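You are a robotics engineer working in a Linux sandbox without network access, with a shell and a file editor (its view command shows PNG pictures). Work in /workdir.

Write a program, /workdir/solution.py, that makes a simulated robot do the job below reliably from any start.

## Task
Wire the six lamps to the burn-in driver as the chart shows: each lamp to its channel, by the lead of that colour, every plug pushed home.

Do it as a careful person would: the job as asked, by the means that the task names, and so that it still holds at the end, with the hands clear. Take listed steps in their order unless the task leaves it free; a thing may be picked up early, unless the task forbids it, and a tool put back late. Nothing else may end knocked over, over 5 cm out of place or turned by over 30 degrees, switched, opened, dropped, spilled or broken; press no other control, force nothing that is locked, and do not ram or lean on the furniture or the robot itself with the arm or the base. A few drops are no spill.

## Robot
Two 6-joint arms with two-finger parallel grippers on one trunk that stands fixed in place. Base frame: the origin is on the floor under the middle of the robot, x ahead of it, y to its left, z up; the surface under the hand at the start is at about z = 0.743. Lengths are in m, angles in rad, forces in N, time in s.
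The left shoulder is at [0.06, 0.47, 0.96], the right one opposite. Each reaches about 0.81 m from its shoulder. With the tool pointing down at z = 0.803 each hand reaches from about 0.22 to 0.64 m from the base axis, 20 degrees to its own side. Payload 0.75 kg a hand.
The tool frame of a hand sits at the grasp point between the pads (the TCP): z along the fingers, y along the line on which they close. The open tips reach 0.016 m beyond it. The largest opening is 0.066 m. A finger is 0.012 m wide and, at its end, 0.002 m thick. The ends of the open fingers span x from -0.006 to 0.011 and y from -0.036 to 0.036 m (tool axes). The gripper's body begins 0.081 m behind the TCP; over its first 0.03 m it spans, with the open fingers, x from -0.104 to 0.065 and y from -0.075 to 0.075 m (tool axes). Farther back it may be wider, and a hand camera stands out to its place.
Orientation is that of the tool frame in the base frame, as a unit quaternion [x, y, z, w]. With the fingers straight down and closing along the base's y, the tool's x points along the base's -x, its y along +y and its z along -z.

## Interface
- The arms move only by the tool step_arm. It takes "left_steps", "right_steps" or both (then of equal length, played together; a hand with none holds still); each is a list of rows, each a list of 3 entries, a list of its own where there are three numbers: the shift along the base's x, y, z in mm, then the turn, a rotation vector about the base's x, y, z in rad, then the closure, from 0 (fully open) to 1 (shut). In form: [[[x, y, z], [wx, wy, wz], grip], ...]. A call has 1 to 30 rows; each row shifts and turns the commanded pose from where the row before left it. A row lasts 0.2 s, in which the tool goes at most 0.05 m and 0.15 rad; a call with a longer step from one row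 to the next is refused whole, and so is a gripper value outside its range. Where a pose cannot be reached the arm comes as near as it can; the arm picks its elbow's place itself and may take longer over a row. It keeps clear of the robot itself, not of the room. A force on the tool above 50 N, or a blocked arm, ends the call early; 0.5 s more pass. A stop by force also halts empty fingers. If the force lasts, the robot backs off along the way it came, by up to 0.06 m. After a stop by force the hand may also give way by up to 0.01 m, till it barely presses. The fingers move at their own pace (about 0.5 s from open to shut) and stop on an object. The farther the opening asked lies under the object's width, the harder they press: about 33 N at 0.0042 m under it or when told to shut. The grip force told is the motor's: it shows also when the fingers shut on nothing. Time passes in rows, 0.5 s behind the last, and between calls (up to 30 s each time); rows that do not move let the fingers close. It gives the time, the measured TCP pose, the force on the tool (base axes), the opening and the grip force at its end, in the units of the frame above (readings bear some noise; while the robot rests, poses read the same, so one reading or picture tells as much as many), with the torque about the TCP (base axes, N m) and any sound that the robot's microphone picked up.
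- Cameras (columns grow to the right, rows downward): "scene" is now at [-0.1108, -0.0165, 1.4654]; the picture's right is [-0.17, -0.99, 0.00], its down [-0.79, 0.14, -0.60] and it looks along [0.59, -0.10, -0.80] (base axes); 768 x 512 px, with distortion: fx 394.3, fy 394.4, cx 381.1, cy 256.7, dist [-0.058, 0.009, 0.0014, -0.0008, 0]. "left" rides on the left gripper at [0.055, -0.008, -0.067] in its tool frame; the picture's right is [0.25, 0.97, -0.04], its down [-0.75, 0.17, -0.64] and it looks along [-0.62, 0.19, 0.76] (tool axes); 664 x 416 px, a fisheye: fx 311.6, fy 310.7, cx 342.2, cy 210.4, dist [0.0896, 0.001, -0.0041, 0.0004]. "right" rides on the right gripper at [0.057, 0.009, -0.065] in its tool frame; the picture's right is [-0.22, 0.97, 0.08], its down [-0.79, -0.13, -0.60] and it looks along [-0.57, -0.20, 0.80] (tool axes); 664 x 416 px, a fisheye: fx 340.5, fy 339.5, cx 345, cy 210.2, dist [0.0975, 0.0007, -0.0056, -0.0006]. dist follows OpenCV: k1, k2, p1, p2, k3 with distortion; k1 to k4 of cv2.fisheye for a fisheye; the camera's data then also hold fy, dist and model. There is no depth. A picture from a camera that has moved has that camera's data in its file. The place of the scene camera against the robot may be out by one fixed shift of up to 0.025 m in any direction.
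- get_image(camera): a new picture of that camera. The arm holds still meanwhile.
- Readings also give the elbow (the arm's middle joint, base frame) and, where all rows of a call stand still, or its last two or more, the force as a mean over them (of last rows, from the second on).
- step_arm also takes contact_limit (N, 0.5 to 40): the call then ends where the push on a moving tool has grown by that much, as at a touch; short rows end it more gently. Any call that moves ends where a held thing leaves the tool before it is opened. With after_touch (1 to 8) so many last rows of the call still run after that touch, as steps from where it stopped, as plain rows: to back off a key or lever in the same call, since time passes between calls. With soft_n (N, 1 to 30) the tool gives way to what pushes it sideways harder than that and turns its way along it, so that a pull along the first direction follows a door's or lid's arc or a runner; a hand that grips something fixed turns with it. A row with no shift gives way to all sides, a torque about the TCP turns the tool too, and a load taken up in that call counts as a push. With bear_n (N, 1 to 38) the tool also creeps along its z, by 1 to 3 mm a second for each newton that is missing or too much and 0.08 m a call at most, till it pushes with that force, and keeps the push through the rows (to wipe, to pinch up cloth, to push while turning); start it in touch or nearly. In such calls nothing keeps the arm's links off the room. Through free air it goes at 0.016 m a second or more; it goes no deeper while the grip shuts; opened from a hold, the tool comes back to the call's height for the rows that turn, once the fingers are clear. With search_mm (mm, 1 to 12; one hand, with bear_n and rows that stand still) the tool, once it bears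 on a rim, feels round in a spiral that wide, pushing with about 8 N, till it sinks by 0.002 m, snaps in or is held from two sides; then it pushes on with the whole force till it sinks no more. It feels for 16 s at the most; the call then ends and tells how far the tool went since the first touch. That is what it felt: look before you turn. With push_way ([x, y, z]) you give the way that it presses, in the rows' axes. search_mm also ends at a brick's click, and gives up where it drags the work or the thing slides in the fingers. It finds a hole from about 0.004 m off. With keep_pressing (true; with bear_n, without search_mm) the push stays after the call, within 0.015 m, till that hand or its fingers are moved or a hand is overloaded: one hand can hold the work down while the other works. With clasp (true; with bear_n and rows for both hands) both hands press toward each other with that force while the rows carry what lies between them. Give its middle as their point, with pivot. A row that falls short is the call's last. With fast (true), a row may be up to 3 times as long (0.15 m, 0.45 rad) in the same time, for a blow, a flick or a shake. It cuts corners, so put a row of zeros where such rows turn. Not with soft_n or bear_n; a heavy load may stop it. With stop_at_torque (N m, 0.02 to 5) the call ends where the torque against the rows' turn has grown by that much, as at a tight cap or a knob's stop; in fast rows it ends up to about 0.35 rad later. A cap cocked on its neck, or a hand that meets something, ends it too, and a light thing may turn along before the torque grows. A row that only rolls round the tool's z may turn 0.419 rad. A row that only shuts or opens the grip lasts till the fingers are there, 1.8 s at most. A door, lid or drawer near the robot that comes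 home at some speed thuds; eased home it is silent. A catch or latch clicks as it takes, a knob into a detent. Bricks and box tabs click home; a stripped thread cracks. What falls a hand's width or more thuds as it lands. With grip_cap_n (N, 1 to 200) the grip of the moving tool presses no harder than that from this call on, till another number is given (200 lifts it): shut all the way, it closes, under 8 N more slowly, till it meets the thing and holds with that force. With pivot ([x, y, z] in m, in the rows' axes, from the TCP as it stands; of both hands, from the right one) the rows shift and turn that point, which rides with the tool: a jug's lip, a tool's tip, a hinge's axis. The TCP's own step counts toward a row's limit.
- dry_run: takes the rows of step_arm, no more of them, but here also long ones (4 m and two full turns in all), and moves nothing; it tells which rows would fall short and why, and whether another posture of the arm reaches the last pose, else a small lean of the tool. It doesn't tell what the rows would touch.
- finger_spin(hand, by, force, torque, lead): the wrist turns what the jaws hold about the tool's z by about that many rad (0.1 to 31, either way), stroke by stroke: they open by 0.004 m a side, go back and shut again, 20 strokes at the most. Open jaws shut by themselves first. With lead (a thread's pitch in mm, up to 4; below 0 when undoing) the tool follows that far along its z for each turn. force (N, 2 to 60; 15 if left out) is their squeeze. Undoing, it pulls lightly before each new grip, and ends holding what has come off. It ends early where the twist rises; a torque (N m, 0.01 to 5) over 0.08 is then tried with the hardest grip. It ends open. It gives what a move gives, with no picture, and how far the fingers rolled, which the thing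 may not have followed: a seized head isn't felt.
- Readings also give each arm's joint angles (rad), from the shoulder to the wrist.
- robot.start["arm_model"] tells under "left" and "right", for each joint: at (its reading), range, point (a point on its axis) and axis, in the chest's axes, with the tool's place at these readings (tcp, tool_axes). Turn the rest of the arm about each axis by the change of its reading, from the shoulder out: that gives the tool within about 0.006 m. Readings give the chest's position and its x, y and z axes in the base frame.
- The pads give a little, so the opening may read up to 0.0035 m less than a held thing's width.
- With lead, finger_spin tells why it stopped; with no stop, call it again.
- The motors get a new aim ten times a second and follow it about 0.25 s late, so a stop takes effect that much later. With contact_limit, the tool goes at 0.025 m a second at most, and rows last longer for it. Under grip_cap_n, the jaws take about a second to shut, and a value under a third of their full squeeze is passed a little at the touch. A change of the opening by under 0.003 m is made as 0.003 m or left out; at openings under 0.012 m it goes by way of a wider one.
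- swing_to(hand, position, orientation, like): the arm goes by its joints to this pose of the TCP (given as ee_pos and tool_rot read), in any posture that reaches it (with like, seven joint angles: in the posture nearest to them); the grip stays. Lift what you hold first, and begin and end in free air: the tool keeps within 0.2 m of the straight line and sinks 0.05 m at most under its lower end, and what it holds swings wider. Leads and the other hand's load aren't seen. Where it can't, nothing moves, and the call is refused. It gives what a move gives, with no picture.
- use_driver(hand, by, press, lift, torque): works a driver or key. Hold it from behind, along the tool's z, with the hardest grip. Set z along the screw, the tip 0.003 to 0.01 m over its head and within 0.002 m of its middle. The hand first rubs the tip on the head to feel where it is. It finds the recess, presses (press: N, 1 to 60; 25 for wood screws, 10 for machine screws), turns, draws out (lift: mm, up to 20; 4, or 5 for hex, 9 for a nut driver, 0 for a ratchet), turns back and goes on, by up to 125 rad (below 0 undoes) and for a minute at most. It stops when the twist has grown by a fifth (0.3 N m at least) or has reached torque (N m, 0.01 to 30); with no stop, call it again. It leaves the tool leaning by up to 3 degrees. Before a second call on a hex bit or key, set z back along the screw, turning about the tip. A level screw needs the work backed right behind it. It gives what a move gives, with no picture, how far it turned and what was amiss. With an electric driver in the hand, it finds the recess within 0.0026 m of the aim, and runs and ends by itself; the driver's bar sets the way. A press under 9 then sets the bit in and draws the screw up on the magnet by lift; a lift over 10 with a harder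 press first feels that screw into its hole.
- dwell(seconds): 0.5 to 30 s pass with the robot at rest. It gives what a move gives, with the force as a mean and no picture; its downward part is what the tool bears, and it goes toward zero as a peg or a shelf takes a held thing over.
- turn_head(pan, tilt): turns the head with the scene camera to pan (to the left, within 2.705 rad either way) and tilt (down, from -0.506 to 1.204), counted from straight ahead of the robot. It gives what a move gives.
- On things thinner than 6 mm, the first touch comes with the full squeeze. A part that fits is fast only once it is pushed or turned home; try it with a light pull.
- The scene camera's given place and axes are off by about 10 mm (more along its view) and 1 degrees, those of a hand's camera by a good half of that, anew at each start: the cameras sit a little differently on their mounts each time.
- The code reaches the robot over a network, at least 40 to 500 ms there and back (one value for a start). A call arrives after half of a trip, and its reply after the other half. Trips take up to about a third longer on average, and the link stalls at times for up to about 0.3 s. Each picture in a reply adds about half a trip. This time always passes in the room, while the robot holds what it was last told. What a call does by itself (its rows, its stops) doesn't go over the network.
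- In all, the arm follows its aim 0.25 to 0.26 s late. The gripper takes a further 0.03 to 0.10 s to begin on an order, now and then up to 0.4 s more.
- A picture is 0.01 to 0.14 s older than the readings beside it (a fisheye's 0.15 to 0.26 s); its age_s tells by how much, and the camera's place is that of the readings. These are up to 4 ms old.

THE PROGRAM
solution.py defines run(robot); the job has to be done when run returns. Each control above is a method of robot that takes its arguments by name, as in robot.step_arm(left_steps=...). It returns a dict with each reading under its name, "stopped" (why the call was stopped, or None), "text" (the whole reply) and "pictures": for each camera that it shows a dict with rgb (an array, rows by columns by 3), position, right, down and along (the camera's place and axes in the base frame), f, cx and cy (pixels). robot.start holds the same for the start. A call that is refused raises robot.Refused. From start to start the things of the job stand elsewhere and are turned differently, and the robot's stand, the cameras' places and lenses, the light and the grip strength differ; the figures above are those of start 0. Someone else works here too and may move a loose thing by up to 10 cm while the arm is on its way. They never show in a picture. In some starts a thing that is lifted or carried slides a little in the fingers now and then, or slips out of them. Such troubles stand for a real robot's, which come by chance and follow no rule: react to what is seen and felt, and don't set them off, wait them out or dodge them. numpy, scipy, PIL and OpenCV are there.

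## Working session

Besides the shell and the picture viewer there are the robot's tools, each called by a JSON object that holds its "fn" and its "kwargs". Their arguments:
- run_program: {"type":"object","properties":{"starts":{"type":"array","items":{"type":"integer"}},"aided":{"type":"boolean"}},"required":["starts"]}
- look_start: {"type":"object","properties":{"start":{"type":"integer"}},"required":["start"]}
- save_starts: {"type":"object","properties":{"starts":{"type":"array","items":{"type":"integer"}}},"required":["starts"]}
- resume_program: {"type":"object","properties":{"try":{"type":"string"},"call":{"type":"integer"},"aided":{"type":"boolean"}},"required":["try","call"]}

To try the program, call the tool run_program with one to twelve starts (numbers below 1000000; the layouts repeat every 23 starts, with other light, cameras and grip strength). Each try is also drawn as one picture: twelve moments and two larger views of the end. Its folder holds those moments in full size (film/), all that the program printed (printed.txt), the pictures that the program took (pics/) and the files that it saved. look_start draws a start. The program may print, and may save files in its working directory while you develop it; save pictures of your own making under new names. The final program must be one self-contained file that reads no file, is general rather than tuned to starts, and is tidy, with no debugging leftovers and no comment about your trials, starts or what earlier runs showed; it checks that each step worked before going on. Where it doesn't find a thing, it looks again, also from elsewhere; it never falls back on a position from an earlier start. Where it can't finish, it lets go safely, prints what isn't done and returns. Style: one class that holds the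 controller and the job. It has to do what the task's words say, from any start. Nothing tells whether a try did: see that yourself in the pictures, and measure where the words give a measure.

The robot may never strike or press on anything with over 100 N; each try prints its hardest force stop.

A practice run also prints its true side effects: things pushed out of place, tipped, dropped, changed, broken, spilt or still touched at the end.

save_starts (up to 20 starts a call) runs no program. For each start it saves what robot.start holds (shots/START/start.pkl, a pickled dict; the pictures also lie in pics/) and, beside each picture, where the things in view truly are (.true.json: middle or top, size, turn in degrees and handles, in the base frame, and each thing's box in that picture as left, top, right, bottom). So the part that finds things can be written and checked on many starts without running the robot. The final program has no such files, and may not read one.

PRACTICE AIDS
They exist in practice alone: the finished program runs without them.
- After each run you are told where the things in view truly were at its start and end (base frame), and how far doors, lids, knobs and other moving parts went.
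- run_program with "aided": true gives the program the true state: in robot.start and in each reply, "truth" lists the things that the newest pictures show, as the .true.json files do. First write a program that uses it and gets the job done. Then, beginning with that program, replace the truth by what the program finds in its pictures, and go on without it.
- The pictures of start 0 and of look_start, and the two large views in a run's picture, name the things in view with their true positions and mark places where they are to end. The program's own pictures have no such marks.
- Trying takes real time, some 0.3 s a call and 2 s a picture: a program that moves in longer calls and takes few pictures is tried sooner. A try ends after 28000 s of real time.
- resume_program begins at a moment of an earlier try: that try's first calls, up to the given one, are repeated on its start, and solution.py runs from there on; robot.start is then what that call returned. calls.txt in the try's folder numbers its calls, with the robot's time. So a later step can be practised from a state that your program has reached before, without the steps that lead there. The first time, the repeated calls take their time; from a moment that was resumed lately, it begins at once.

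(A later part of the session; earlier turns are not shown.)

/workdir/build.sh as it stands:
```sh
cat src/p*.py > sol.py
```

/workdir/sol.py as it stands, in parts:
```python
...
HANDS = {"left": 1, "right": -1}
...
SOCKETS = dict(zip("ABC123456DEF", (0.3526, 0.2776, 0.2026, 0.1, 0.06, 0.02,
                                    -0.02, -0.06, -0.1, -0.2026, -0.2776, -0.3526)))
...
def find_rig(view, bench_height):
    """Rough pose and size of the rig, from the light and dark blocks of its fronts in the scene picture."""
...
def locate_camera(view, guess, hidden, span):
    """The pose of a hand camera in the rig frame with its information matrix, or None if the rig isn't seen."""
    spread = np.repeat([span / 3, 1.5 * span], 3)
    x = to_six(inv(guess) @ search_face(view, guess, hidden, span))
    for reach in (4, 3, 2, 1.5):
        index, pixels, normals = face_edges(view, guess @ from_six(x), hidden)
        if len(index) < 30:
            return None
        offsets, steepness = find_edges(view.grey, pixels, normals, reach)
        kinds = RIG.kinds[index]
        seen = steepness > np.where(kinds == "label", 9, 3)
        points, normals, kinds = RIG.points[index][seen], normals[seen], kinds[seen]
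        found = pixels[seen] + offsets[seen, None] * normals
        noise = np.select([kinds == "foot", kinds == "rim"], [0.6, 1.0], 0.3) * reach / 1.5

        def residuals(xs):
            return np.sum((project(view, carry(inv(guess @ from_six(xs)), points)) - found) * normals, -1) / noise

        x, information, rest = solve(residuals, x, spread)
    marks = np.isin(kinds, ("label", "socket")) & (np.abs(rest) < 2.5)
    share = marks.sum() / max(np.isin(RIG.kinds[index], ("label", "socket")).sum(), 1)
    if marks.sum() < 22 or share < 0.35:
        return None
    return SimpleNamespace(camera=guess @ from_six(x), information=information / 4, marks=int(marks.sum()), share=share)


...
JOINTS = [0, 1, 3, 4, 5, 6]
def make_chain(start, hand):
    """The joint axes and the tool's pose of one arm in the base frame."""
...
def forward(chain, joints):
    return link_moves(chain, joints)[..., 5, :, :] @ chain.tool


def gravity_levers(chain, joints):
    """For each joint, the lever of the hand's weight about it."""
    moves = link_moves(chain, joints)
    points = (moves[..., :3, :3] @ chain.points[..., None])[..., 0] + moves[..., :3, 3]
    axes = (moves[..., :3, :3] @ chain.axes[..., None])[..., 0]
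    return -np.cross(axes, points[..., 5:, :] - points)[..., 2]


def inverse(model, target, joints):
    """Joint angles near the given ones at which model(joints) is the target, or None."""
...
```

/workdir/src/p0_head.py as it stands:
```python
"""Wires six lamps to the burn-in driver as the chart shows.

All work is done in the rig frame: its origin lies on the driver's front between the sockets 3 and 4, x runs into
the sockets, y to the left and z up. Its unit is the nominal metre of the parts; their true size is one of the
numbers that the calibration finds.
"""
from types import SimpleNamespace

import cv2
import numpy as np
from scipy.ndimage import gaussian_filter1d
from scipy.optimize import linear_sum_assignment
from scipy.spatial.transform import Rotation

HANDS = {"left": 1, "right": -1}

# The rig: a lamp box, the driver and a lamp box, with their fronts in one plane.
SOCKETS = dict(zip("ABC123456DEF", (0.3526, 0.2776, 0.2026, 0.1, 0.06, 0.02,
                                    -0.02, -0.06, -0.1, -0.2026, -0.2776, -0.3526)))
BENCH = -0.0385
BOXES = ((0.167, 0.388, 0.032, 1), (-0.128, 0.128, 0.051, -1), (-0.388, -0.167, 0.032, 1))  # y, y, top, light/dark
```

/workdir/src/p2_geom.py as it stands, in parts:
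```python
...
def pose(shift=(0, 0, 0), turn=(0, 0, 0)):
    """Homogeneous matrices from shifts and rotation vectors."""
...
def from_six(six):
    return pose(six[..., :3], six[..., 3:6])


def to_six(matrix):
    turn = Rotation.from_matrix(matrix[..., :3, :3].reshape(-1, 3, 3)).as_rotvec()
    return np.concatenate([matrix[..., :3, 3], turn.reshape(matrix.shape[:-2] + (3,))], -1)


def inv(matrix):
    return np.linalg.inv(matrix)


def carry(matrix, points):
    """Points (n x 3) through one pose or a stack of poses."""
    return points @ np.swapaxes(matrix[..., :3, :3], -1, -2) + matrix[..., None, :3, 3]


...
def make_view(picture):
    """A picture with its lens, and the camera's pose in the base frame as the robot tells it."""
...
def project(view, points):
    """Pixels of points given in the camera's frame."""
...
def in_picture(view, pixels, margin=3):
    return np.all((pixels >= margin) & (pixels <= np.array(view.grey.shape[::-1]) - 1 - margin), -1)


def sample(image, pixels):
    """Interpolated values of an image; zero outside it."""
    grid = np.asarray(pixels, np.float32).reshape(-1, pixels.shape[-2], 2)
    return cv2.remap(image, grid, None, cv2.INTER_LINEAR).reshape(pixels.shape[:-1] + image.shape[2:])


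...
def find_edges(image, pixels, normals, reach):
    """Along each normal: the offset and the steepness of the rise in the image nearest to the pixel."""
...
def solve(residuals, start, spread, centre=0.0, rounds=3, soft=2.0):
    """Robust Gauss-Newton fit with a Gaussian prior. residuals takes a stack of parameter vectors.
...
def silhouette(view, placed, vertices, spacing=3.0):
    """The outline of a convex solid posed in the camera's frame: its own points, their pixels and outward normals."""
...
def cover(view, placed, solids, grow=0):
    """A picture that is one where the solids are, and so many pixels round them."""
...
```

View /workdir/v/m.png

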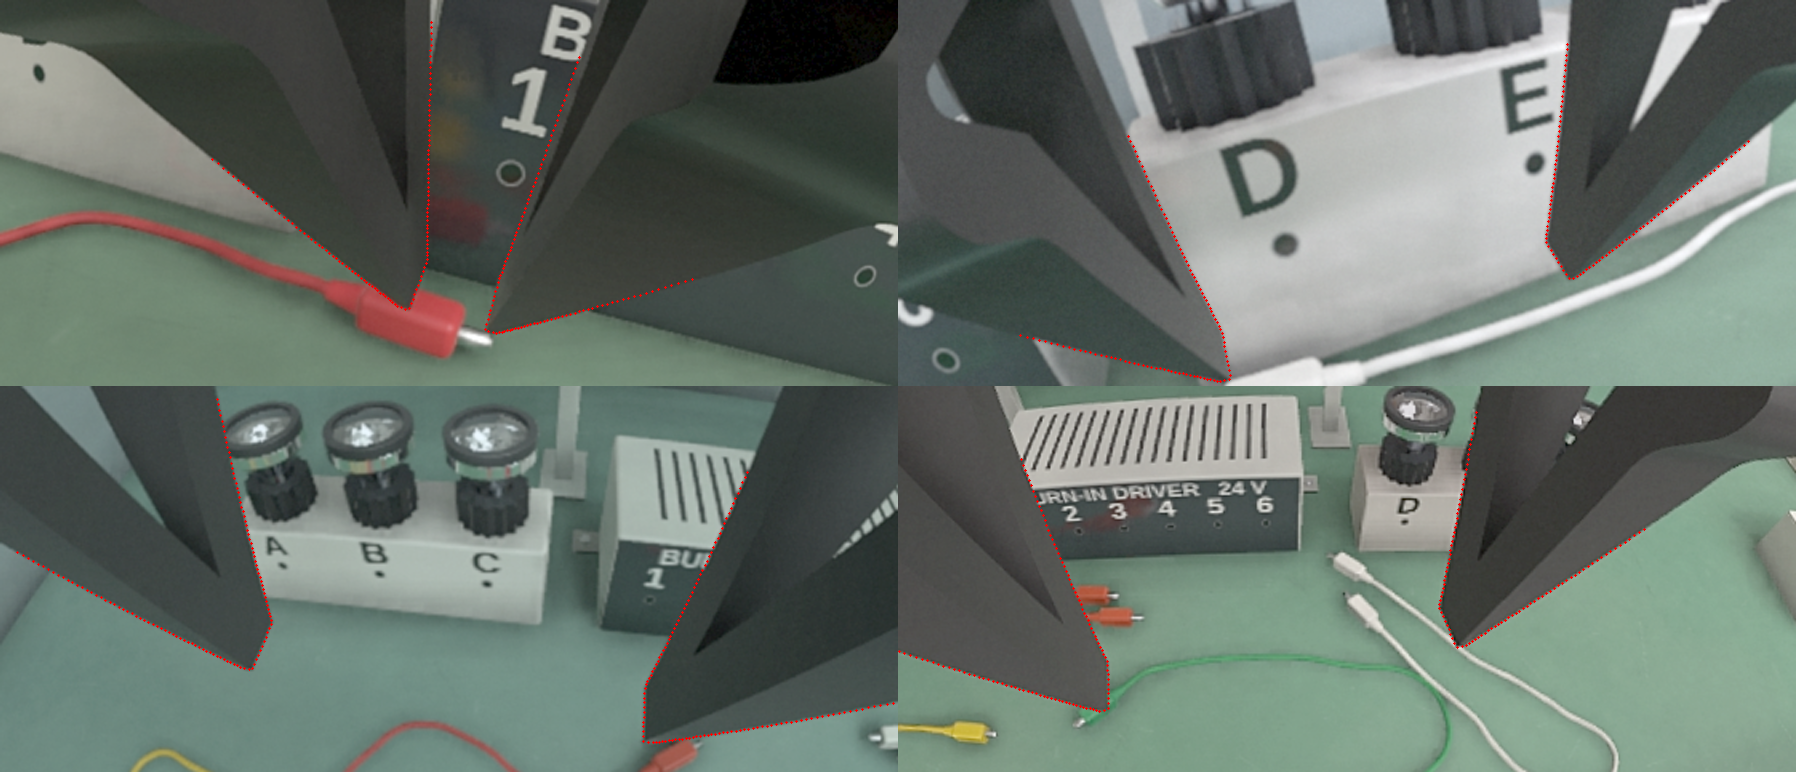

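```bash
cd /workdir; cat >> src/p0_head.py <<'EOF'

# A finger in the tool frame, y counted from its pad: the wedge of its end, and the bulk behind that.
FINGER_END = np.array([[8.66, 0, 16], [-1.24, 0, 16], [8.66, 1.8, 16], [-1.24, 1.8, 16],
                       [-15.74, 3.9, -25], [17, 3.9, -25], [17, 19.4, -25], [-12, 19.4, -25]]) / 1000
FINGER_BULK = np.array([[x, y, z] for y, z, xs in ((3.9, -25, (-16, 17)), (22, -25, (-16, 17)), (48, -42, (-22, 22)),
                                                   (8.6, -75, (-33, 27)), (52, -75, (-33, 27))) for x in xs]) / 1000
PINCH = np.array([0.0037, 0, 0.0135])  # where the middle of a held plug should be
FRICTION = np.array([3.0, 18.0, 8.5, 3.5, 5.5, 7.0]) / 1000  # how far each joint trails its command
EOF
cat >> src/p4_arm.py <<'EOF'


def stance_pose(stance, size):
    """The tool's pose for a stance: the pinch point, the way the plug would point, the hand's roll and its lean."""
    turn = Rotation.from_euler("ZXY", [stance[3], stance[4], np.pi - stance[5]])
    return pose(stance[:3], turn.as_rotvec()) @ pose(-PINCH / size)


def wrapped(angle):
    return (angle + np.pi) % (2 * np.pi) - np.pi


def fingers(opening, parts=(FINGER_END, FINGER_BULK)):
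    return [(part + [0, opening / 2, 0]) * [1, side, 1] for side in (1, -1) for part in parts]


def fit_mount(views, told):
    """The camera's pose in the tool frame, from the fingers' outlines in pictures with different openings."""
    def outline(view, mount, above):
        parts = [silhouette(view, inv(mount), end) for end in fingers(view.opening, [FINGER_END])]
        points, pixels, normals = (np.vstack(part) for part in zip(*parts))
        keep = (points[:, 2] > above) & in_picture(view, pixels, 12)
        return points[keep], pixels[keep], normals[keep]

    shifts = np.mgrid[-14:15, -14:15, -22:23:2].reshape(3, -1).T / 1000
    scores = 0
    for view in views:
        points, _, normals = outline(view, told, -0.005)
        smooth = cv2.GaussianBlur(view.rgb[..., 1], (0, 0), 2)
        slope = np.stack([cv2.Sobel(smooth, cv2.CV_32F, 1, 0), cv2.Sobel(smooth, cv2.CV_32F, 0, 1)], -1)
        slope /= np.sqrt(np.sum(slope ** 2, -1, keepdims=True) + 400)
        rise = np.sum(sample(slope, project(view, carry(inv(told), points) - shifts[:, None])) * normals, -1)
        scores = scores + np.mean(np.maximum(rise, 0) ** 3, 1)
    x = np.r_[shifts[np.argmax(scores)], 0, 0, 0]
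    for reach in (8, 5, 3, 2, 2):
        edges = []
        for view in views:
            points, pixels, normals = outline(view, told @ from_six(x), -0.022)
            offsets, steepness = find_edges(cv2.GaussianBlur(view.rgb[..., 1], (0, 0), 0.7), pixels, normals, reach)
            seen = steepness > 4
            edges.append((view, points[seen], (pixels + offsets[:, None] * normals)[seen], normals[seen]))

        def residuals(xs):
            return np.hstack([edge_errors(view, inv(told @ from_six(xs)), *rest) for view, *rest in edges]) * 2 / reach

        x, _, rest = solve(residuals, x, [0.004, 0.004, 0.007, 0.007, 0.007, 0.007], soft=0.7)
    return told @ from_six(x), int(np.sum(np.abs(rest) < 0.7))
EOF
cat >> src/p2_geom.py <<'EOF'


def edge_errors(view, placed, points, found, normals):
    """How far, across the edges, the points lie in the picture from where the edges were found."""
    return np.sum((project(view, carry(placed, points)) - found) * normals, -1)
EOF
python3 - <<'EOF'
s=open('/workdir/src/p3_rig.py').read()
s=s.replace("return np.sum((project(view, carry(inv(guess @ from_six(xs)), points)) - found) * normals, -1) / noise","return edge_errors(view, inv(guess @ from_six(xs)), points, found, normals) / noise")
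s=s.replace("for reach in (4, 3, 2, 1.5):","for reach in (6, 6, 4, 3, 2, 1.5) if span > 0.02 else (4, 3, 2, 1.5):").replace("share < 0.35","share < 0.5")
open('/workdir/src/p3_rig.py','w').write(s)
EOF
cat > src/p7_job.py <<'EOF'


class Wiring:
    """The controller and the job."""

    def __init__(self, robot):
        self.robot = robot
        self.state = robot.start
        self.arms = [SimpleNamespace(name=name, side=side, index=index, chain=make_chain(robot.start, name), grip=0.0,
                                     lead=np.zeros(6), friction=FRICTION.copy(), mount=None, sightings=[], fix=np.eye(4))
                     for index, (name, side) in enumerate(HANDS.items())]
        self.expected = np.r_[0, 0, 0, 0, 1.0, np.zeros(36)]
        self.numbers = self.expected.copy()
        self.take_readings(robot.start)

    # ------------------------------------------------------------ where the hands are

    @property
    def size(self):
        return self.numbers[4]

    def take_readings(self, reply):
        self.state = reply
        for arm in self.arms:
            told = pose(reply[arm.name + "_ee_pos"], Rotation.from_quat(reply[arm.name + "_tool_rot"]).as_rotvec())
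            rough = np.array(reply[arm.name + "_joint angles"])[JOINTS]
            fine = inverse(lambda joints: forward(arm.chain, joints), told, rough)
            arm.joints = rough if fine is None else fine
            arm.opening = reply[arm.name + "_opening"]

    def true_pose(self, arm, joints, part=np.eye(4), numbers=None):
        """Where the tool, or a part on it, truly is in the rig frame at these joint readings.

        The numbers are the rig's place, turn and size, and for each arm the joints' offsets, their sag under the
        hand's weight, and the twist of the hand on the wrist.
        """
        numbers = self.numbers if numbers is None else numbers
        own = numbers[..., 5 + 18 * arm.index:23 + 18 * arm.index]
        bent = joints + own[..., :6] + own[..., 6:12] * gravity_levers(arm.chain, joints)
        rig = pose(numbers[..., :3], numbers[..., 3:4] * [0, 0, 1])
        result = inv(rig) @ forward(arm.chain, bent) @ from_six(own[..., 12:]) @ part
        result[..., :3, 3] /= numbers[..., 4:5]
        return result

    def from_base(self, points):
        return carry(inv(pose(self.numbers[:3], [0, 0, self.numbers[3]])), np.array(points, float)) / self.size

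    def to_base(self, points):
        return carry(pose(self.numbers[:3], [0, 0, self.numbers[3]]), np.array(points, float) * self.size)

    def tool(self, arm):
        return arm.fix @ self.true_pose(arm, arm.joints)

    def stance_of(self, arm, tool):
        yaw, roll, pitch = Rotation.from_matrix(tool[:3, :3]).as_euler("ZXY")
        yaw = wrapped(yaw + 0.9 * arm.side) - 0.9 * arm.side
        return np.r_[carry(tool, PINCH[None] / self.size)[0], yaw, roll, wrapped(np.pi - pitch)]

    def stance(self, arm):
        return self.stance_of(arm, self.tool(arm))

    def posture(self, arm, stance, near=None):
        """Joint readings for a stance, or None if it is out of reach."""
        if near is None:
            ahead, aside, _ = self.to_base([stance[:3]])[0] - arm.chain.points[0]
            waist = -arm.side * np.arctan2(aside, ahead)
            near = [waist, 0.6, 1.6, 0, 0.9, wrapped(waist + arm.side * (stance[3] + self.numbers[3]))]
        return inverse(lambda joints: arm.fix @ self.true_pose(arm, joints), stance_pose(stance, self.size), near)

    def slack(self, arm, stance):
        """How far the joints stay from their ends in a stance; below zero if it can't be taken."""
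        joints = self.posture(arm, stance)
        if joints is None:
            return -1.0
        joints[5] = wrapped(joints[5])
        return min(np.min(joints - arm.chain.limits[:, 0]), np.min(arm.chain.limits[:, 1] - joints)) - 0.05

    # ------------------------------------------------------------ moving

    def drive(self, arm, path, rest=1, **options):
        """Plays a path of joint readings. Each joint is commanded ahead by what its friction holds back."""
        command, last, rows = forward(arm.chain, arm.joints + arm.lead), arm.joints, []
        for joints in path:
            arm.lead = np.clip(arm.lead + 60 * (joints - last), -arm.friction, arm.friction)
            target = forward(arm.chain, joints + arm.lead)
            shift, turn = (target - command)[:3, 3] * 1000, to_six(target @ inv(command))[3:]
            parts = int(max(np.linalg.norm(shift) / 49, np.linalg.norm(turn) / 0.148)) + 1
            rows += [[(shift / parts).tolist(), (turn / parts).tolist(), arm.grip]] * parts
            command, last = target, joints
        return self.play(arm, rows + [[[0, 0, 0], [0, 0, 0], arm.grip]] * rest, **options)

    def play(self, arm, rows, **options):
        for first in range(0, len(rows), 30):
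            self.take_readings(self.robot.step_arm(**{arm.name + "_steps": rows[first:first + 30]}, **options))
            if self.state["stopped"]:
                arm.lead = np.zeros(6)
                return False
        return True

    def move(self, arm, *stances, pace=0.03, **options):
        """Goes through the stances on straight lines, by pace a row. Tells whether it got there."""
        here, joints, path = self.stance(arm), arm.joints, []
        for stance in stances:
            change = np.array(stance, float) - here
            end = self.posture(arm, stance)
            if end is not None:
                wrist_turn = arm.side * (wrapped(end[5]) - joints[5])
                change[3] = wrist_turn + wrapped(change[3] - wrist_turn)
            count = int(max(np.linalg.norm(change[:3]), np.linalg.norm(change[3:]) * 0.25) / pace) + 1
            for share in np.arange(1, count + 1) / count:
                found = self.posture(arm, here + share * change, joints)
                if found is not None:
                    joints = np.clip(found, arm.chain.limits[:, 0] + 0.025, arm.chain.limits[:, 1] - 0.025)
                    path.append(joints)
            here = here + change
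        return self.drive(arm, path, **options)

    def settle(self, arm, stance, within=0.0006, tries=4):
        """Corrects the last millimetres. Tells whether the hand came that near."""
        for _ in range(tries):
            if self.miss(arm, stance) < within or not self.move(arm, stance, pace=0.01):
                break
        return self.miss(arm, stance) < within

    def miss(self, arm, stance):
        error = self.stance(arm) - stance
        return max(np.linalg.norm(error[:3]), 0.04 * np.linalg.norm(wrapped(error[3:])))

    def set_opening(self, arm, opening):
        arm.grip = float(np.clip(1 - opening / 0.066, 0, 1))
        self.drive(arm, [], rest=2)

    def park(self, arm):
        self.move(arm, np.r_[self.from_base([[0.27, 0.4 * arm.side, 1.02]])[0], -self.numbers[3], 0, 0])

    # ------------------------------------------------------------ looking

    def picture(self, arm):
        view = make_view(self.robot.get_image(camera=arm.name)["pictures"][arm.name])
        view.opening, view.joints = arm.opening, arm.joints
        return view

    def look(self, arm, span=0.006, learn=True):
        """A picture of a hand camera with its pose in the rig frame. Where the rig shows, that corrects the arm."""
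        view = self.picture(arm)
        view.hidden = cover(view, inv(arm.mount), fingers(arm.opening), 4)
        view.sighting = locate_camera(view, self.true_pose(arm, arm.joints, arm.mount), view.hidden, span)
        arm.fix = np.eye(4)
        if view.sighting:
            seen, doubt = view.sighting.camera, inv(view.sighting.information + np.eye(6))
            play = np.diag(np.repeat([0.0006, 0.004] if learn else [0.003, 0.015], 3) ** 2)
            if learn:
                arm.sightings.append((arm.joints, seen, np.linalg.cholesky(inv(doubt + play)).T))
                self.calibrate()
            modelled = self.true_pose(arm, arm.joints, arm.mount)
            arm.fix = modelled @ from_six(play @ inv(doubt + play) @ to_six(inv(modelled) @ seen)) @ inv(modelled)
        view.camera = arm.fix @ self.true_pose(arm, arm.joints, arm.mount)
        return view

    def calibrate(self):
        """Fits the rig's place and the arms' errors to all sightings of the rig."""
        records = [(arm, *map(np.array, zip(*arm.sightings))) for arm in self.arms if arm.sightings]

        def residuals(stack):
            errors = [weights @ to_six(inv(seen) @ self.true_pose(arm, joints, arm.mount, stack[:, None]))[..., None]
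                      for arm, joints, seen, weights in records]
            return np.hstack([error.reshape(len(stack), -1) for error in errors])

        arm_spread = np.r_[[0.02] * 6, [0.03] * 6, [0.003] * 3, [0.05] * 3]
        spread = np.r_[0.03, 0.03, 0.015, 0.02, 0.04, arm_spread, arm_spread]
        self.numbers = solve(residuals, self.numbers, spread, self.expected, soft=3.0)[0]

    def survey_rig(self):
        """Finds the rig with the scene camera, the arms out of its way."""
        for arm in self.arms:
            self.park(arm)
        for pan, tilt in ((0.1, 0.8), (0.4, 0.8), (-0.2, 0.8), (0.1, 0.6), (0.1, 1.0)):
            self.take_readings(self.robot.turn_head(pan=pan, tilt=tilt))
            view = make_view(self.robot.get_image(camera="scene")["pictures"]["scene"])
            score, rig = find_rig(view, 0.743)
            if score > 0.6:
                self.expected[:5] = self.numbers[:5] = rig
                return True
        return False

    def learn_arm(self, arm):
        """Finds the camera's place on the hand, then the arm's errors from several views of the rig."""
        def at(base_y, x, z, yaw, roll, lean):
            y = np.clip(self.from_base([[0.45, base_y * arm.side, 0.8]])[0, 1], -0.3, 0.3)
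            return [x, y, z, yaw * arm.side, roll * arm.side, lean]

        self.move(arm, at(0.2, -0.24, 0.14, 0, 0, -0.1))
        views = []
        for opening in (0.016, 0.038, 0.066):
            self.set_opening(arm, opening)
            views.append(self.picture(arm))
        arm.mount, _ = fit_mount(views, inv(forward(arm.chain, arm.joints)) @ views[-1].told)
        for stance in (at(0.17, -0.14, 0.09, 0, 0, 0.4), at(0.28, -0.085, 0.03, 0, 0, 0.45),
                       at(0.05, -0.075, 0.02, 0, -0.3, 0.45), at(0.1, -0.16, 0.03, -0.9, 0, 0.45),
                       at(0.2, -0.2, 0.05, 0.6, 0, 0.3)):
            self.move(arm, stance)
            self.look(arm, span=0.05 if not arm.sightings else 0.021)
EOF
cat > rec.py <<'EOF'


import pickle as _pk, sys as _sys, time as _time, traceback as _tb
np.set_printoptions(precision=4, suppress=True, linewidth=200)
_out = open('out.txt', 'w')
def say(*a): print(*a, file=_out, flush=True)
class Recorder:
    def __init__(s, robot):
        s.r = robot; s.start = robot.start; s.Refused = robot.Refused; s.f = open('rec.pkl', 'wb'); s.n = 0
        _pk.dump(('start', {}, robot.start), s.f)
    def __getattr__(s, name):
        def call(**k):
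            r = getattr(s.r, name)(**k); s.n += 1
            _pk.dump((name, k, r), s.f); s.f.flush()
            extra = [l for l in r['text'].split('\n') if not l.startswith(('left_', 'right_', 'chest', 'head', 'clock', 'left joints', 'right joints', 'taken'))]
            if extra: say('   call', s.n, *extra)
            return r
        return call
EOF
cat > e.py <<'EOF'
def run(robot):
    R=Recorder(robot); j=Wiring(R)
    look=j.look
    def lk(arm,**k):
        pre=j.true_pose(arm,arm.joints,arm.mount); v=look(arm,**k); s=v.sighting
        say(R.n,'look',arm.name,j.stance(arm),s and (s.marks,round(s.share,2),(to_six(inv(pre)@s.camera)*1000).round(1)),round(j.size,4)); return v
    j.look=lk
    j.survey_rig()
    for a in j.arms:
        j.learn_arm(a)
        for by in (0.28,0.1):
            y=j.from_base([[0.4,by*a.side,0.8]])[0,1]
            for x in (-0.26,-0.13):
                st=np.array([x,y,0.13,0,0,-0.15]); j.move(a,st); say('miss',j.miss(a,st)); j.look(a)
        for n in ('ABC' if a.side>0 else 'FED'):
            st=np.array([-0.06,SOCKETS[n],0.005,0,0,0.45])
            if j.slack(a,st)<0: continue
            j.move(a,st); m=[j.miss(a,st)]
            for k in range(3): j.move(a,st); m.append(j.miss(a,st))
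            say('settle',np.array(m)*1000); j.look(a)
        j.move(a,j.stance(a)+[-0.08,0,0.1,0,0,0])
        j.park(a)
    R.get_image(camera='scene')
    say(j.numbers)
EOF
sh build.sh; cat sol.py rec.py e.py > solution.py
```

```text
(no output)
```

{"fn": "run_program", "kwargs": {"starts": [3,8]}}

```text
start 3: the program ran to its end; ended at 115 s after 89 calls; force stops 0; side effects: none; picture: runs/006_start3/film.png
truly, at the start (base frame, m): red lead middle [0.426, 0.172, 0.744]; red plug middle [0.416, 0.005, 0.748], turned 82.0 degrees; red plug middle [0.467, 0.079, 0.748], turned -126.0 degrees; blue lead middle [0.269, 0.133, 0.745]; blue plug middle [0.283, 0.003, 0.748], turned 55.0 degrees; blue plug middle [0.253, -0.016, 0.748], turned -41.0 degrees; yellow lead middle [0.381, 0.319, 0.744]; yellow plug middle [0.336, 0.197, 0.748], turned -131.0 degrees; yellow plug middle [0.359, 0.171, 0.748], turned 76.0 degrees; green lead middle [0.372, -0.306, 0.744]; green plug middle [0.384, -0.166, 0.748], turned -122.0 degrees; green plug middle [0.403, -0.168, 0.748], turned 102.0 degrees; white lead middle [0.471, -0.23, 0.745]; white plug middle [0.485, -0.081, 0.748], turned -88.0 degrees; white plug middle [0.47, -0.1, 0.748], turned -41.0 degrees; orange lead middle [0.299, -0.276, 0.744]
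truly, at the end (base frame, m): red lead middle [0.426, 0.172, 0.744]; red plug middle [0.416, 0.005, 0.748], turned 82.0 degrees; red plug middle [0.467, 0.079, 0.748], turned -126.0 degrees; blue lead middle [0.269, 0.133, 0.745]; blue plug middle [0.283, 0.003, 0.748], turned 55.0 degrees; blue plug middle [0.253, -0.016, 0.748], turned -41.0 degrees; yellow lead middle [0.381, 0.319, 0.744]; yellow plug middle [0.336, 0.197, 0.748], turned -131.0 degrees; yellow plug middle [0.359, 0.171, 0.748], turned 76.0 degrees; green lead middle [0.372, -0.306, 0.744]; green plug middle [0.384, -0.166, 0.748], turned -122.0 degrees; green plug middle [0.403, -0.168, 0.748], turned 102.0 degrees; white lead middle [0.471, -0.23, 0.745]; white plug middle [0.485, -0.081, 0.748], turned -88.0 degrees; white plug middle [0.47, -0.1, 0.748], turned -41.0 degrees; orange lead middle [0.299, -0.276, 0.744]

start 8: the program ran to its end; ended at 133 s after 89 calls; force stops 0; side effects: none; picture: runs/006_start8/film.png
truly, at the start (base frame, m): red lead middle [0.471, 0.41, 0.744]; red plug middle [0.511, 0.303, 0.748], turned -104.0 degrees; red plug middle [0.524, 0.268, 0.747], turned -63.0 degrees; blue lead middle [0.333, 0.29, 0.744]; blue plug middle [0.334, 0.147, 0.747], turned 123.0 degrees; blue plug middle [0.381, 0.157, 0.747], turned 88.0 degrees; yellow lead middle [0.327, 0.447, 0.744]; yellow plug middle [0.345, 0.31, 0.747], turned -96.0 degrees; yellow plug middle [0.392, 0.323, 0.747], turned -56.0 degrees; green lead middle [0.404, -0.038, 0.747]; green plug middle [0.416, 0.112, 0.748], turned -71.0 degrees; green plug middle [0.402, 0.08, 0.747], turned -73.0 degrees; white lead middle [0.46, 0.03, 0.745]; white plug middle [0.464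, 0.175, 0.747], turned -63.0 degrees; white plug middle [0.533, 0.154, 0.747], turned 9.0 degrees; orange lead middle [0.342, -0.043, 0.744]
truly, at the end (base frame, m): red lead middle [0.471, 0.41, 0.744]; red plug middle [0.511, 0.303, 0.748], turned -104.0 degrees; red plug middle [0.524, 0.268, 0.747], turned -63.0 degrees; blue lead middle [0.333, 0.29, 0.744]; blue plug middle [0.334, 0.147, 0.747], turned 123.0 degrees; blue plug middle [0.381, 0.157, 0.747], turned 88.0 degrees; yellow lead middle [0.327, 0.447, 0.744]; yellow plug middle [0.345, 0.31, 0.747], turned -96.0 degrees; yellow plug middle [0.392, 0.323, 0.747], turned -56.0 degrees; green lead middle [0.404, -0.038, 0.747]; green plug middle [0.416, 0.112, 0.748], turned -71.0 degrees; green plug middle [0.402, 0.08, 0.747], turned -73.0 degrees; white lead middle [0.46, 0.03, 0.745]; white plug middle [0.464, 0.175, 0.747], turned -63.0 degrees; white plug middle [0.533, 0.154, 0.747], turned 9.0 degrees; orange lead middle [0.342, -0.043, 0.744]
```

```bash
cd /workdir; cat runs/006_start3/out.txt | sed 's/np.float64//; s/array//; s/  */ /g'; grep -E "settle|None" runs/006_start8/out.txt
```

```text
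13 look left [-0.1345 0.1512 0.0961 -0.089 0.1137 0.4264] (111, (0.62), ([-16.5, 7.3, -1.3, -46.3, -19.2, 121.5])) 1.0337
15 look left [-0.0952 0.2785 0.0232 -0.04 -0.0253 0.479 ] (170, (0.99), ([ 20.5, -12.5, -8.7, -30.2, -72.8, 1.5])) 0.9753
17 look left [-0.0917 0.0511 0.0125 0.036 -0.2982 0.4248] (171, (0.97), ([ 11.3, -12.3, -22.8, 14.2, -56.2, -2.3])) 0.9826
19 look left [-0.1568 0.1083 0.0267 -0.9461 -0.0092 0.4132] (260, (0.85), ([ -2.8, -16.5, -17.7, 1.5, -12.2, 44.6])) 0.9838
21 look left [-0.1993 0.1924 0.0502 0.6378 0.001 0.3158] (155, (1.0), ([ 16.8, -4.8, 3.3, -9.5, -36. , -24.3])) 0.9857
miss 0.003106399298099739
23 look left [-0.2561 0.2597 0.133 -0.0187 -0.0133 -0.1627] None 0.9857
miss 0.006302393109154121
25 look left [-0.1371 0.2633 0.1285 -0.0085 0.0232 -0.1551] (225, (0.99), ([ 0.1, -3.7, -5.9, -3.6, 19.6, 11.9])) 0.996
miss 0.002220418457199112
27 look left [-0.2584 0.0924 0.1298 0.0011 0.0015 -0.1511] (239, (0.73), ([ 12.5, 2.8, 2.7, 12.2, -18.3, 10.9])) 1.0041
miss 0.006230584751367298
29 look left [-0.1246 0.0865 0.1274 -0.0139 -0.0097 -0.1578] (210, (0.84), ([ 9.9, 6.6, -0.4, 17.8, -37.6, 10.5])) 1.0056
settle [9.5463 2.5323 0.923 0.6698]
34 look left [-0.0602 0.3519 0.0083 0.0112 0.0058 0.4616] (66, (0.99), ([ 0.7, 0. , 1.4, -23.1, -4.1, -10.1])) 1.0038
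settle [1.3553 1.0176 1.3786 3.3668]
39 look left [-0.0595 0.2736 0.0059 -0.023 -0.0042 0.4528] (88, (1.0), ([ -0.7, -3.2, -0.1, -31.4, -5.7, -2.5])) 1.0029
settle [4.253 1.1203 1.3178 0.874 ]
44 look left [-0.0595 0.2012 0.0049 -0.0062 -0.0015 0.444 ] (86, (1.0), ([-2.1, -0.6, 1. , -9. , -5. , 1.9])) 0.9996
55 look right [-0.1272 -0.1754 0.0991 -0.0846 0.0034 0.386 ] (201, (0.74), ([ 17.7, 14.7, 3.9, 6.6, -67.5, 57.5])) 0.9996
57 look right [-0.0907 -0.2965 0.034 0.0092 0.0209 0.4574] (138, (1.0), ([ -7.3, -2.6, -2.5, -15.5, 22.8, 18.3])) 0.9997
59 look right [-0.0795 -0.0657 0.0064 0.0023 0.2875 0.4609] (211, (0.96), ([ -7.6, -6.3, 0.6, -15.4, 26.2, -5. ])) 0.9994
61 look right [-0.1646 -0.1098 0.0285 0.9124 0.0269 0.4302] (242, (0.66), ([ 2.1, -12.6, -3.8, -13.1, -3.8, -15.7])) 0.9928
63 look right [-0.1995 -0.2148 0.0578 -0.6236 -0.0322 0.3482] (138, (1.0), ([ -5.7, -2.4, 0. , -28.1, 5.3, 4.6])) 0.9933
miss 0.004646171412958633
65 look right [-0.2578 -0.2968 0.1331 0.0006 0.0225 -0.1656] None 0.9933
miss 0.005377212400959614
67 look right [-0.1376 -0.2941 0.1304 0.0077 0.0259 -0.1701] (187, (1.0), ([ 1.4, -2.4, -8.6, 23.8, 17.6, 2.8])) 0.9973
miss 0.0023649008661269445
69 look right [-0.2607 -0.1169 0.1266 -0.0101 -0.0227 -0.1504] (141, (0.73), ([-6. , -4.3, -0.9, -8.8, -4.6, -3.4])) 0.9964
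miss 0.0028470146406357447
71 look right [-0.1228 -0.1141 0.127 0.02 0.0121 -0.151 ] (164, (0.78), ([ -4.7, 11.1, 3.2, 28.2, 29.3, -14.5])) 0.9961
settle [4.7586 2.0603 3.5543 2.8747]
76 look right [-0.063 -0.3499 0.0085 0.0032 0.0031 0.4544] (60, (0.97), ([1.4, 1.3, 0.8, 4.4, 6.7, 6.1])) 0.9962
settle [2.8846 1.4939 0.9203 1.2543]
81 look right [-0.0602 -0.2773 0.0044 0.0113 -0.0042 0.4489] (87, (0.99), ([ 0.7, 0.4, 0.4, -3.9, 10.5, 4. ])) 0.9961
settle [1.8162 2.0669 1.9408 1.6354]
86 look right [-0.0594 -0.2002 0.0064 -0.0069 0.0034 0.4525] (90, (0.99), ([ 2.2, 0.2, -0.7, -6.7, 5.1, -3.4])) 0.9962
[ 0.5635 0.0025 0.7886 -0.0547 0.9962 0.0212 -0.0084 -0.0135 -0.0937 -0.0192 -0.007 0. 0.0163 0.0219 0.0048 -0.0356 0. 0.002 -0.0008 -0.0031 -0.0072 -0.0173 0.0441 -0.017
 -0.0217 -0.0241 0.0187 0.0205 0.0081 0. 0.0528 0.0261 -0.0009 -0.0216 0. 0.0005 0.0049 -0.002 0.0079 -0.0166 0.0507]
23 look left [-0.2586  0.1123  0.136  -0.0047 -0.0142 -0.1659] None 0.9212
settle [8.9595 0.9858 0.2851 1.159 ]
34 look left [-0.061   0.3532  0.0067  0.0107  0.0014  0.4537] None 0.9286
settle [3.1833 3.0875 2.8342 1.147 ]
39 look left [-0.0589  0.2779  0.0051  0.0066  0.0013  0.4601] None 0.9286
settle [3.3484 2.0127 1.6732 2.2839]
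44 look left [-0.0585  0.2014  0.0062  0.0011 -0.0042  0.449 ] None 0.9286
59 look right [-0.077  -0.2443  0.0183 -0.0039  0.3024  0.4491] None 0.9298
65 look right [-0.26   -0.4869  0.136  -0.0084  0.0186 -0.1668] None 0.9313
67 look right [-0.1304 -0.4897  0.1242 -0.0039 -0.0089 -0.1567] None 0.9313
settle [4.6817 2.3359 2.0021 1.9962]
settle [1.8367 1.7883 2.5939 3.0032]
settle [4.0054 0.7226 2.1495 2.4952]
```

```bash
cd /workdir && ls && wc -l src/*.py && cat src/p0_head.py src/p2_geom.py
```

```text
ba.pkl
ba.py
ba2.pkl
ba2.py
base0.py
build.sh
dev.py
e.py
exp0.py
lib.py
mkglyph.py
mont.py
pics
rec.py
reg0.pkl
reg23.pkl
runs
shots
sol.py
solution.py
src
start0
t1.py
t2.py
t3.py
t4.py
v
   29 src/p0_head.py
   44 src/p1_glyphs.py
  142 src/p2_geom.py
  146 src/p3_rig.py
   97 src/p4_arm.py
  202 src/p7_job.py
  660 total
"""Wires six lamps to the burn-in driver as the chart shows.

All work is done in the rig frame: its origin lies on the driver's front between the sockets 3 and 4, x runs into
the sockets, y to the left and z up. Its unit is the nominal metre of the parts; their true size is one of the
numbers that the calibration finds.
"""
from types import SimpleNamespace

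import cv2
import numpy as np
from scipy.ndimage import gaussian_filter1d
from scipy.optimize import linear_sum_assignment
from scipy.spatial.transform import Rotation

HANDS = {"left": 1, "right": -1}

# The rig: a lamp box, the driver and a lamp box, with their fronts in one plane.
SOCKETS = dict(zip("ABC123456DEF", (0.3526, 0.2776, 0.2026, 0.1, 0.06, 0.02,
                                    -0.02, -0.06, -0.1, -0.2026, -0.2776, -0.3526)))
BENCH = -0.0385
BOXES = ((0.167, 0.388, 0.032, 1), (-0.128, 0.128, 0.051, -1), (-0.388, -0.167, 0.032, 1))  # y, y, top, light/dark

# A finger in the tool frame, y counted from its pad: the wedge of its end, and the bulk behind that.
FINGER_END = np.array([[8.66, 0, 16], [-1.24, 0, 16], [8.66, 1.8, 16], [-1.24, 1.8, 16],
                       [-15.74, 3.9, -25], [17, 3.9, -25], [17, 19.4, -25], [-12, 19.4, -25]]) / 1000
FINGER_BULK = np.array([[x, y, z] for y, z, xs in ((3.9, -25, (-16, 17)), (22, -25, (-16, 17)), (48, -42, (-22, 22)),
                                                   (8.6, -75, (-33, 27)), (52, -75, (-33, 27))) for x in xs]) / 1000
PINCH = np.array([0.0037, 0, 0.0135])  # where the middle of a held plug should be
FRICTION = np.array([3.0, 18.0, 8.5, 3.5, 5.5, 7.0]) / 1000  # how far each joint trails its command


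# ---------------------------------------------------------------- poses, cameras and fitting

def pose(shift=(0, 0, 0), turn=(0, 0, 0)):
    """Homogeneous matrices from shifts and rotation vectors."""
    shift, turn = np.broadcast_arrays(np.asarray(shift, float), np.asarray(turn, float))
    out = np.zeros(shift.shape[:-1] + (4, 4))
    out[..., :3, :3] = Rotation.from_rotvec(turn.reshape(-1, 3).copy()).as_matrix().reshape(shift.shape + (3,))
    out[..., :3, 3] = shift
    out[..., 3, 3] = 1
    return out


def from_six(six):
    return pose(six[..., :3], six[..., 3:6])


def to_six(matrix):
    turn = Rotation.from_matrix(matrix[..., :3, :3].reshape(-1, 3, 3)).as_rotvec()
    return np.concatenate([matrix[..., :3, 3], turn.reshape(matrix.shape[:-2] + (3,))], -1)


def inv(matrix):
    return np.linalg.inv(matrix)


def carry(matrix, points):
    """Points (n x 3) through one pose or a stack of poses."""
    return points @ np.swapaxes(matrix[..., :3, :3], -1, -2) + matrix[..., None, :3, 3]


def unit(vectors):
    return vectors / (np.linalg.norm(vectors, axis=-1, keepdims=True) + 1e-12)


def make_view(picture):
    """A picture with its lens, and the camera's pose in the base frame as the robot tells it."""
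    axes = Rotation.from_matrix(np.array([picture["right"], picture["down"], picture["along"]], float).T)
    rgb = np.asarray(picture["rgb"], np.float32)
    return SimpleNamespace(rgb=rgb, grey=cv2.GaussianBlur(rgb.mean(2), (0, 0), 0.6),
                           focal=np.array([picture["f"], picture.get("fy", picture["f"])], float),
                           centre=np.array([picture["cx"], picture["cy"]], float),
                           dist=np.r_[picture.get("dist", []), np.zeros(5)], fisheye=picture.get("model") == "fisheye",
                           told=pose(picture["position"], axes.as_rotvec()))


def project(view, points):
    """Pixels of points given in the camera's frame."""
    k = view.dist
    if view.fisheye:
        radius = np.hypot(points[..., 0], points[..., 1]) + 1e-12
        angle = np.minimum(np.arctan2(radius, points[..., 2]), 1.5)
        sq = angle * angle
        flat = points[..., :2] * (angle * (1 + sq * (k[0] + sq * (k[1] + sq * (k[2] + sq * k[3])))) / radius)[..., None]
    else:
        x, y = (np.clip(points[..., i] / np.maximum(points[..., 2], 1e-3), -2, 2) for i in (0, 1))
        sq = x * x + y * y
        gain = 1 + sq * (k[0] + sq * (k[1] + sq * k[4]))
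        flat = np.stack([x * gain + 2 * k[2] * x * y + k[3] * (sq + 2 * x * x),
                         y * gain + 2 * k[3] * x * y + k[2] * (sq + 2 * y * y)], -1)
    return flat * view.focal + view.centre


def in_picture(view, pixels, margin=3):
    return np.all((pixels >= margin) & (pixels <= np.array(view.grey.shape[::-1]) - 1 - margin), -1)


def sample(image, pixels):
    """Interpolated values of an image; zero outside it."""
    grid = np.asarray(pixels, np.float32).reshape(-1, pixels.shape[-2], 2)
    return cv2.remap(image, grid, None, cv2.INTER_LINEAR).reshape(pixels.shape[:-1] + image.shape[2:])


def plane_pixels(view, camera, corner, right, down, size):
    """Pixels of a grid of size (columns, rows) that lies in a plane."""
    columns, rows = np.meshgrid(np.arange(size[0]), np.arange(size[1]))
    points = np.asarray(corner) + columns[..., None] * np.asarray(right) + rows[..., None] * np.asarray(down)
    return project(view, carry(inv(camera), points))


def find_edges(image, pixels, normals, reach):
    """Along each normal: the offset and the steepness of the rise in the image nearest to the pixel."""
    steps = np.arange(-reach - 1.5, reach + 1.6, 0.5)
    line = pixels[:, None] + steps[:, None] * normals[:, None]
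    aside = (normals[:, ::-1] * [1, -1])[:, None]
    profile = (sample(image, line - aside) + sample(image, line) + sample(image, line + aside)) / 3
    slope = 2 * gaussian_filter1d(profile, 1.0, axis=1, order=1, mode="nearest")
    crest = (slope >= np.roll(slope, 1, 1)) & (slope >= np.roll(slope, -1, 1)) & (np.abs(steps) <= reach)
    best = np.clip(np.argmax(slope * crest * np.exp(-(steps / reach) ** 2), 1), 1, len(steps) - 2)
    each = np.arange(len(pixels))
    before, top, after = (slope[each, best + i] for i in (-1, 0, 1))
    between = np.clip(0.5 * (before - after) / np.minimum(before - 2 * top + after, -1e-9), -1, 1)
    return steps[best] + 0.5 * between, top * crest[each, best]


def solve(residuals, start, spread, centre=0.0, rounds=3, soft=2.0):
    """Robust Gauss-Newton fit with a Gaussian prior. residuals takes a stack of parameter vectors.

    Returns the parameters, the information that the data gave on them, and the residuals.
    """
    x, spread = np.array(start, float), np.asarray(spread, float)
    probes = np.vstack([np.zeros(len(x)), 1e-6 * np.eye(len(x))])
    for _ in range(rounds):
        values = residuals(x + probes)
        slopes = (values[1:] - values[0]) / 1e-6
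        weighted = slopes / (1 + (values[0] / soft) ** 2)
        information = weighted @ slopes.T
        x -= np.linalg.solve(information + np.diag(spread ** -2), weighted @ values[0] + (x - centre) / spread ** 2)
    return x, information, residuals(x[None])[0]


def silhouette(view, placed, vertices, spacing=3.0):
    """The outline of a convex solid posed in the camera's frame: its own points, their pixels and outward normals."""
    local = carry(placed, vertices)
    ahead = unit(unit(local).mean(0))
    across = np.linalg.svd(ahead[None])[2][1:]
    flat = local @ across.T / np.maximum(local @ ahead, 1e-3)[:, None]
    hull = cv2.convexHull(np.float32(1000 * flat), returnPoints=False)[:, 0]
    corners = vertices[np.r_[hull, hull[0]]]
    run = np.r_[0, np.cumsum(np.linalg.norm(np.diff(project(view, carry(placed, corners)), axis=0), axis=1))]
    at = np.linspace(0, run[-1], max(int(run[-1] / spacing), 8), endpoint=False)
    points = np.stack([np.interp(at, run, column) for column in corners.T], 1)
    pixels = project(view, carry(placed, points))
    normals = unit(np.roll(pixels, -1, 0) - np.roll(pixels, 1, 0))[:, ::-1] * [1, -1]
    return points, pixels, normals * np.sign(np.sum(normals * (pixels - pixels.mean(0))))


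def cover(view, placed, solids, grow=0):
    """A picture that is one where the solids are, and so many pixels round them."""
    mask = np.zeros(view.grey.shape, np.float32)
    for solid in solids:
        outline = [np.int32(np.round(silhouette(view, placed, solid)[1]))]
        cv2.fillPoly(mask, outline, 1)
        if grow:
            cv2.polylines(mask, outline, True, 1, 2 * grow)
    return mask


def edge_errors(view, placed, points, found, normals):
    """How far, across the edges, the points lie in the picture from where the edges were found."""
    return np.sum((project(view, carry(placed, points)) - found) * normals, -1)
```

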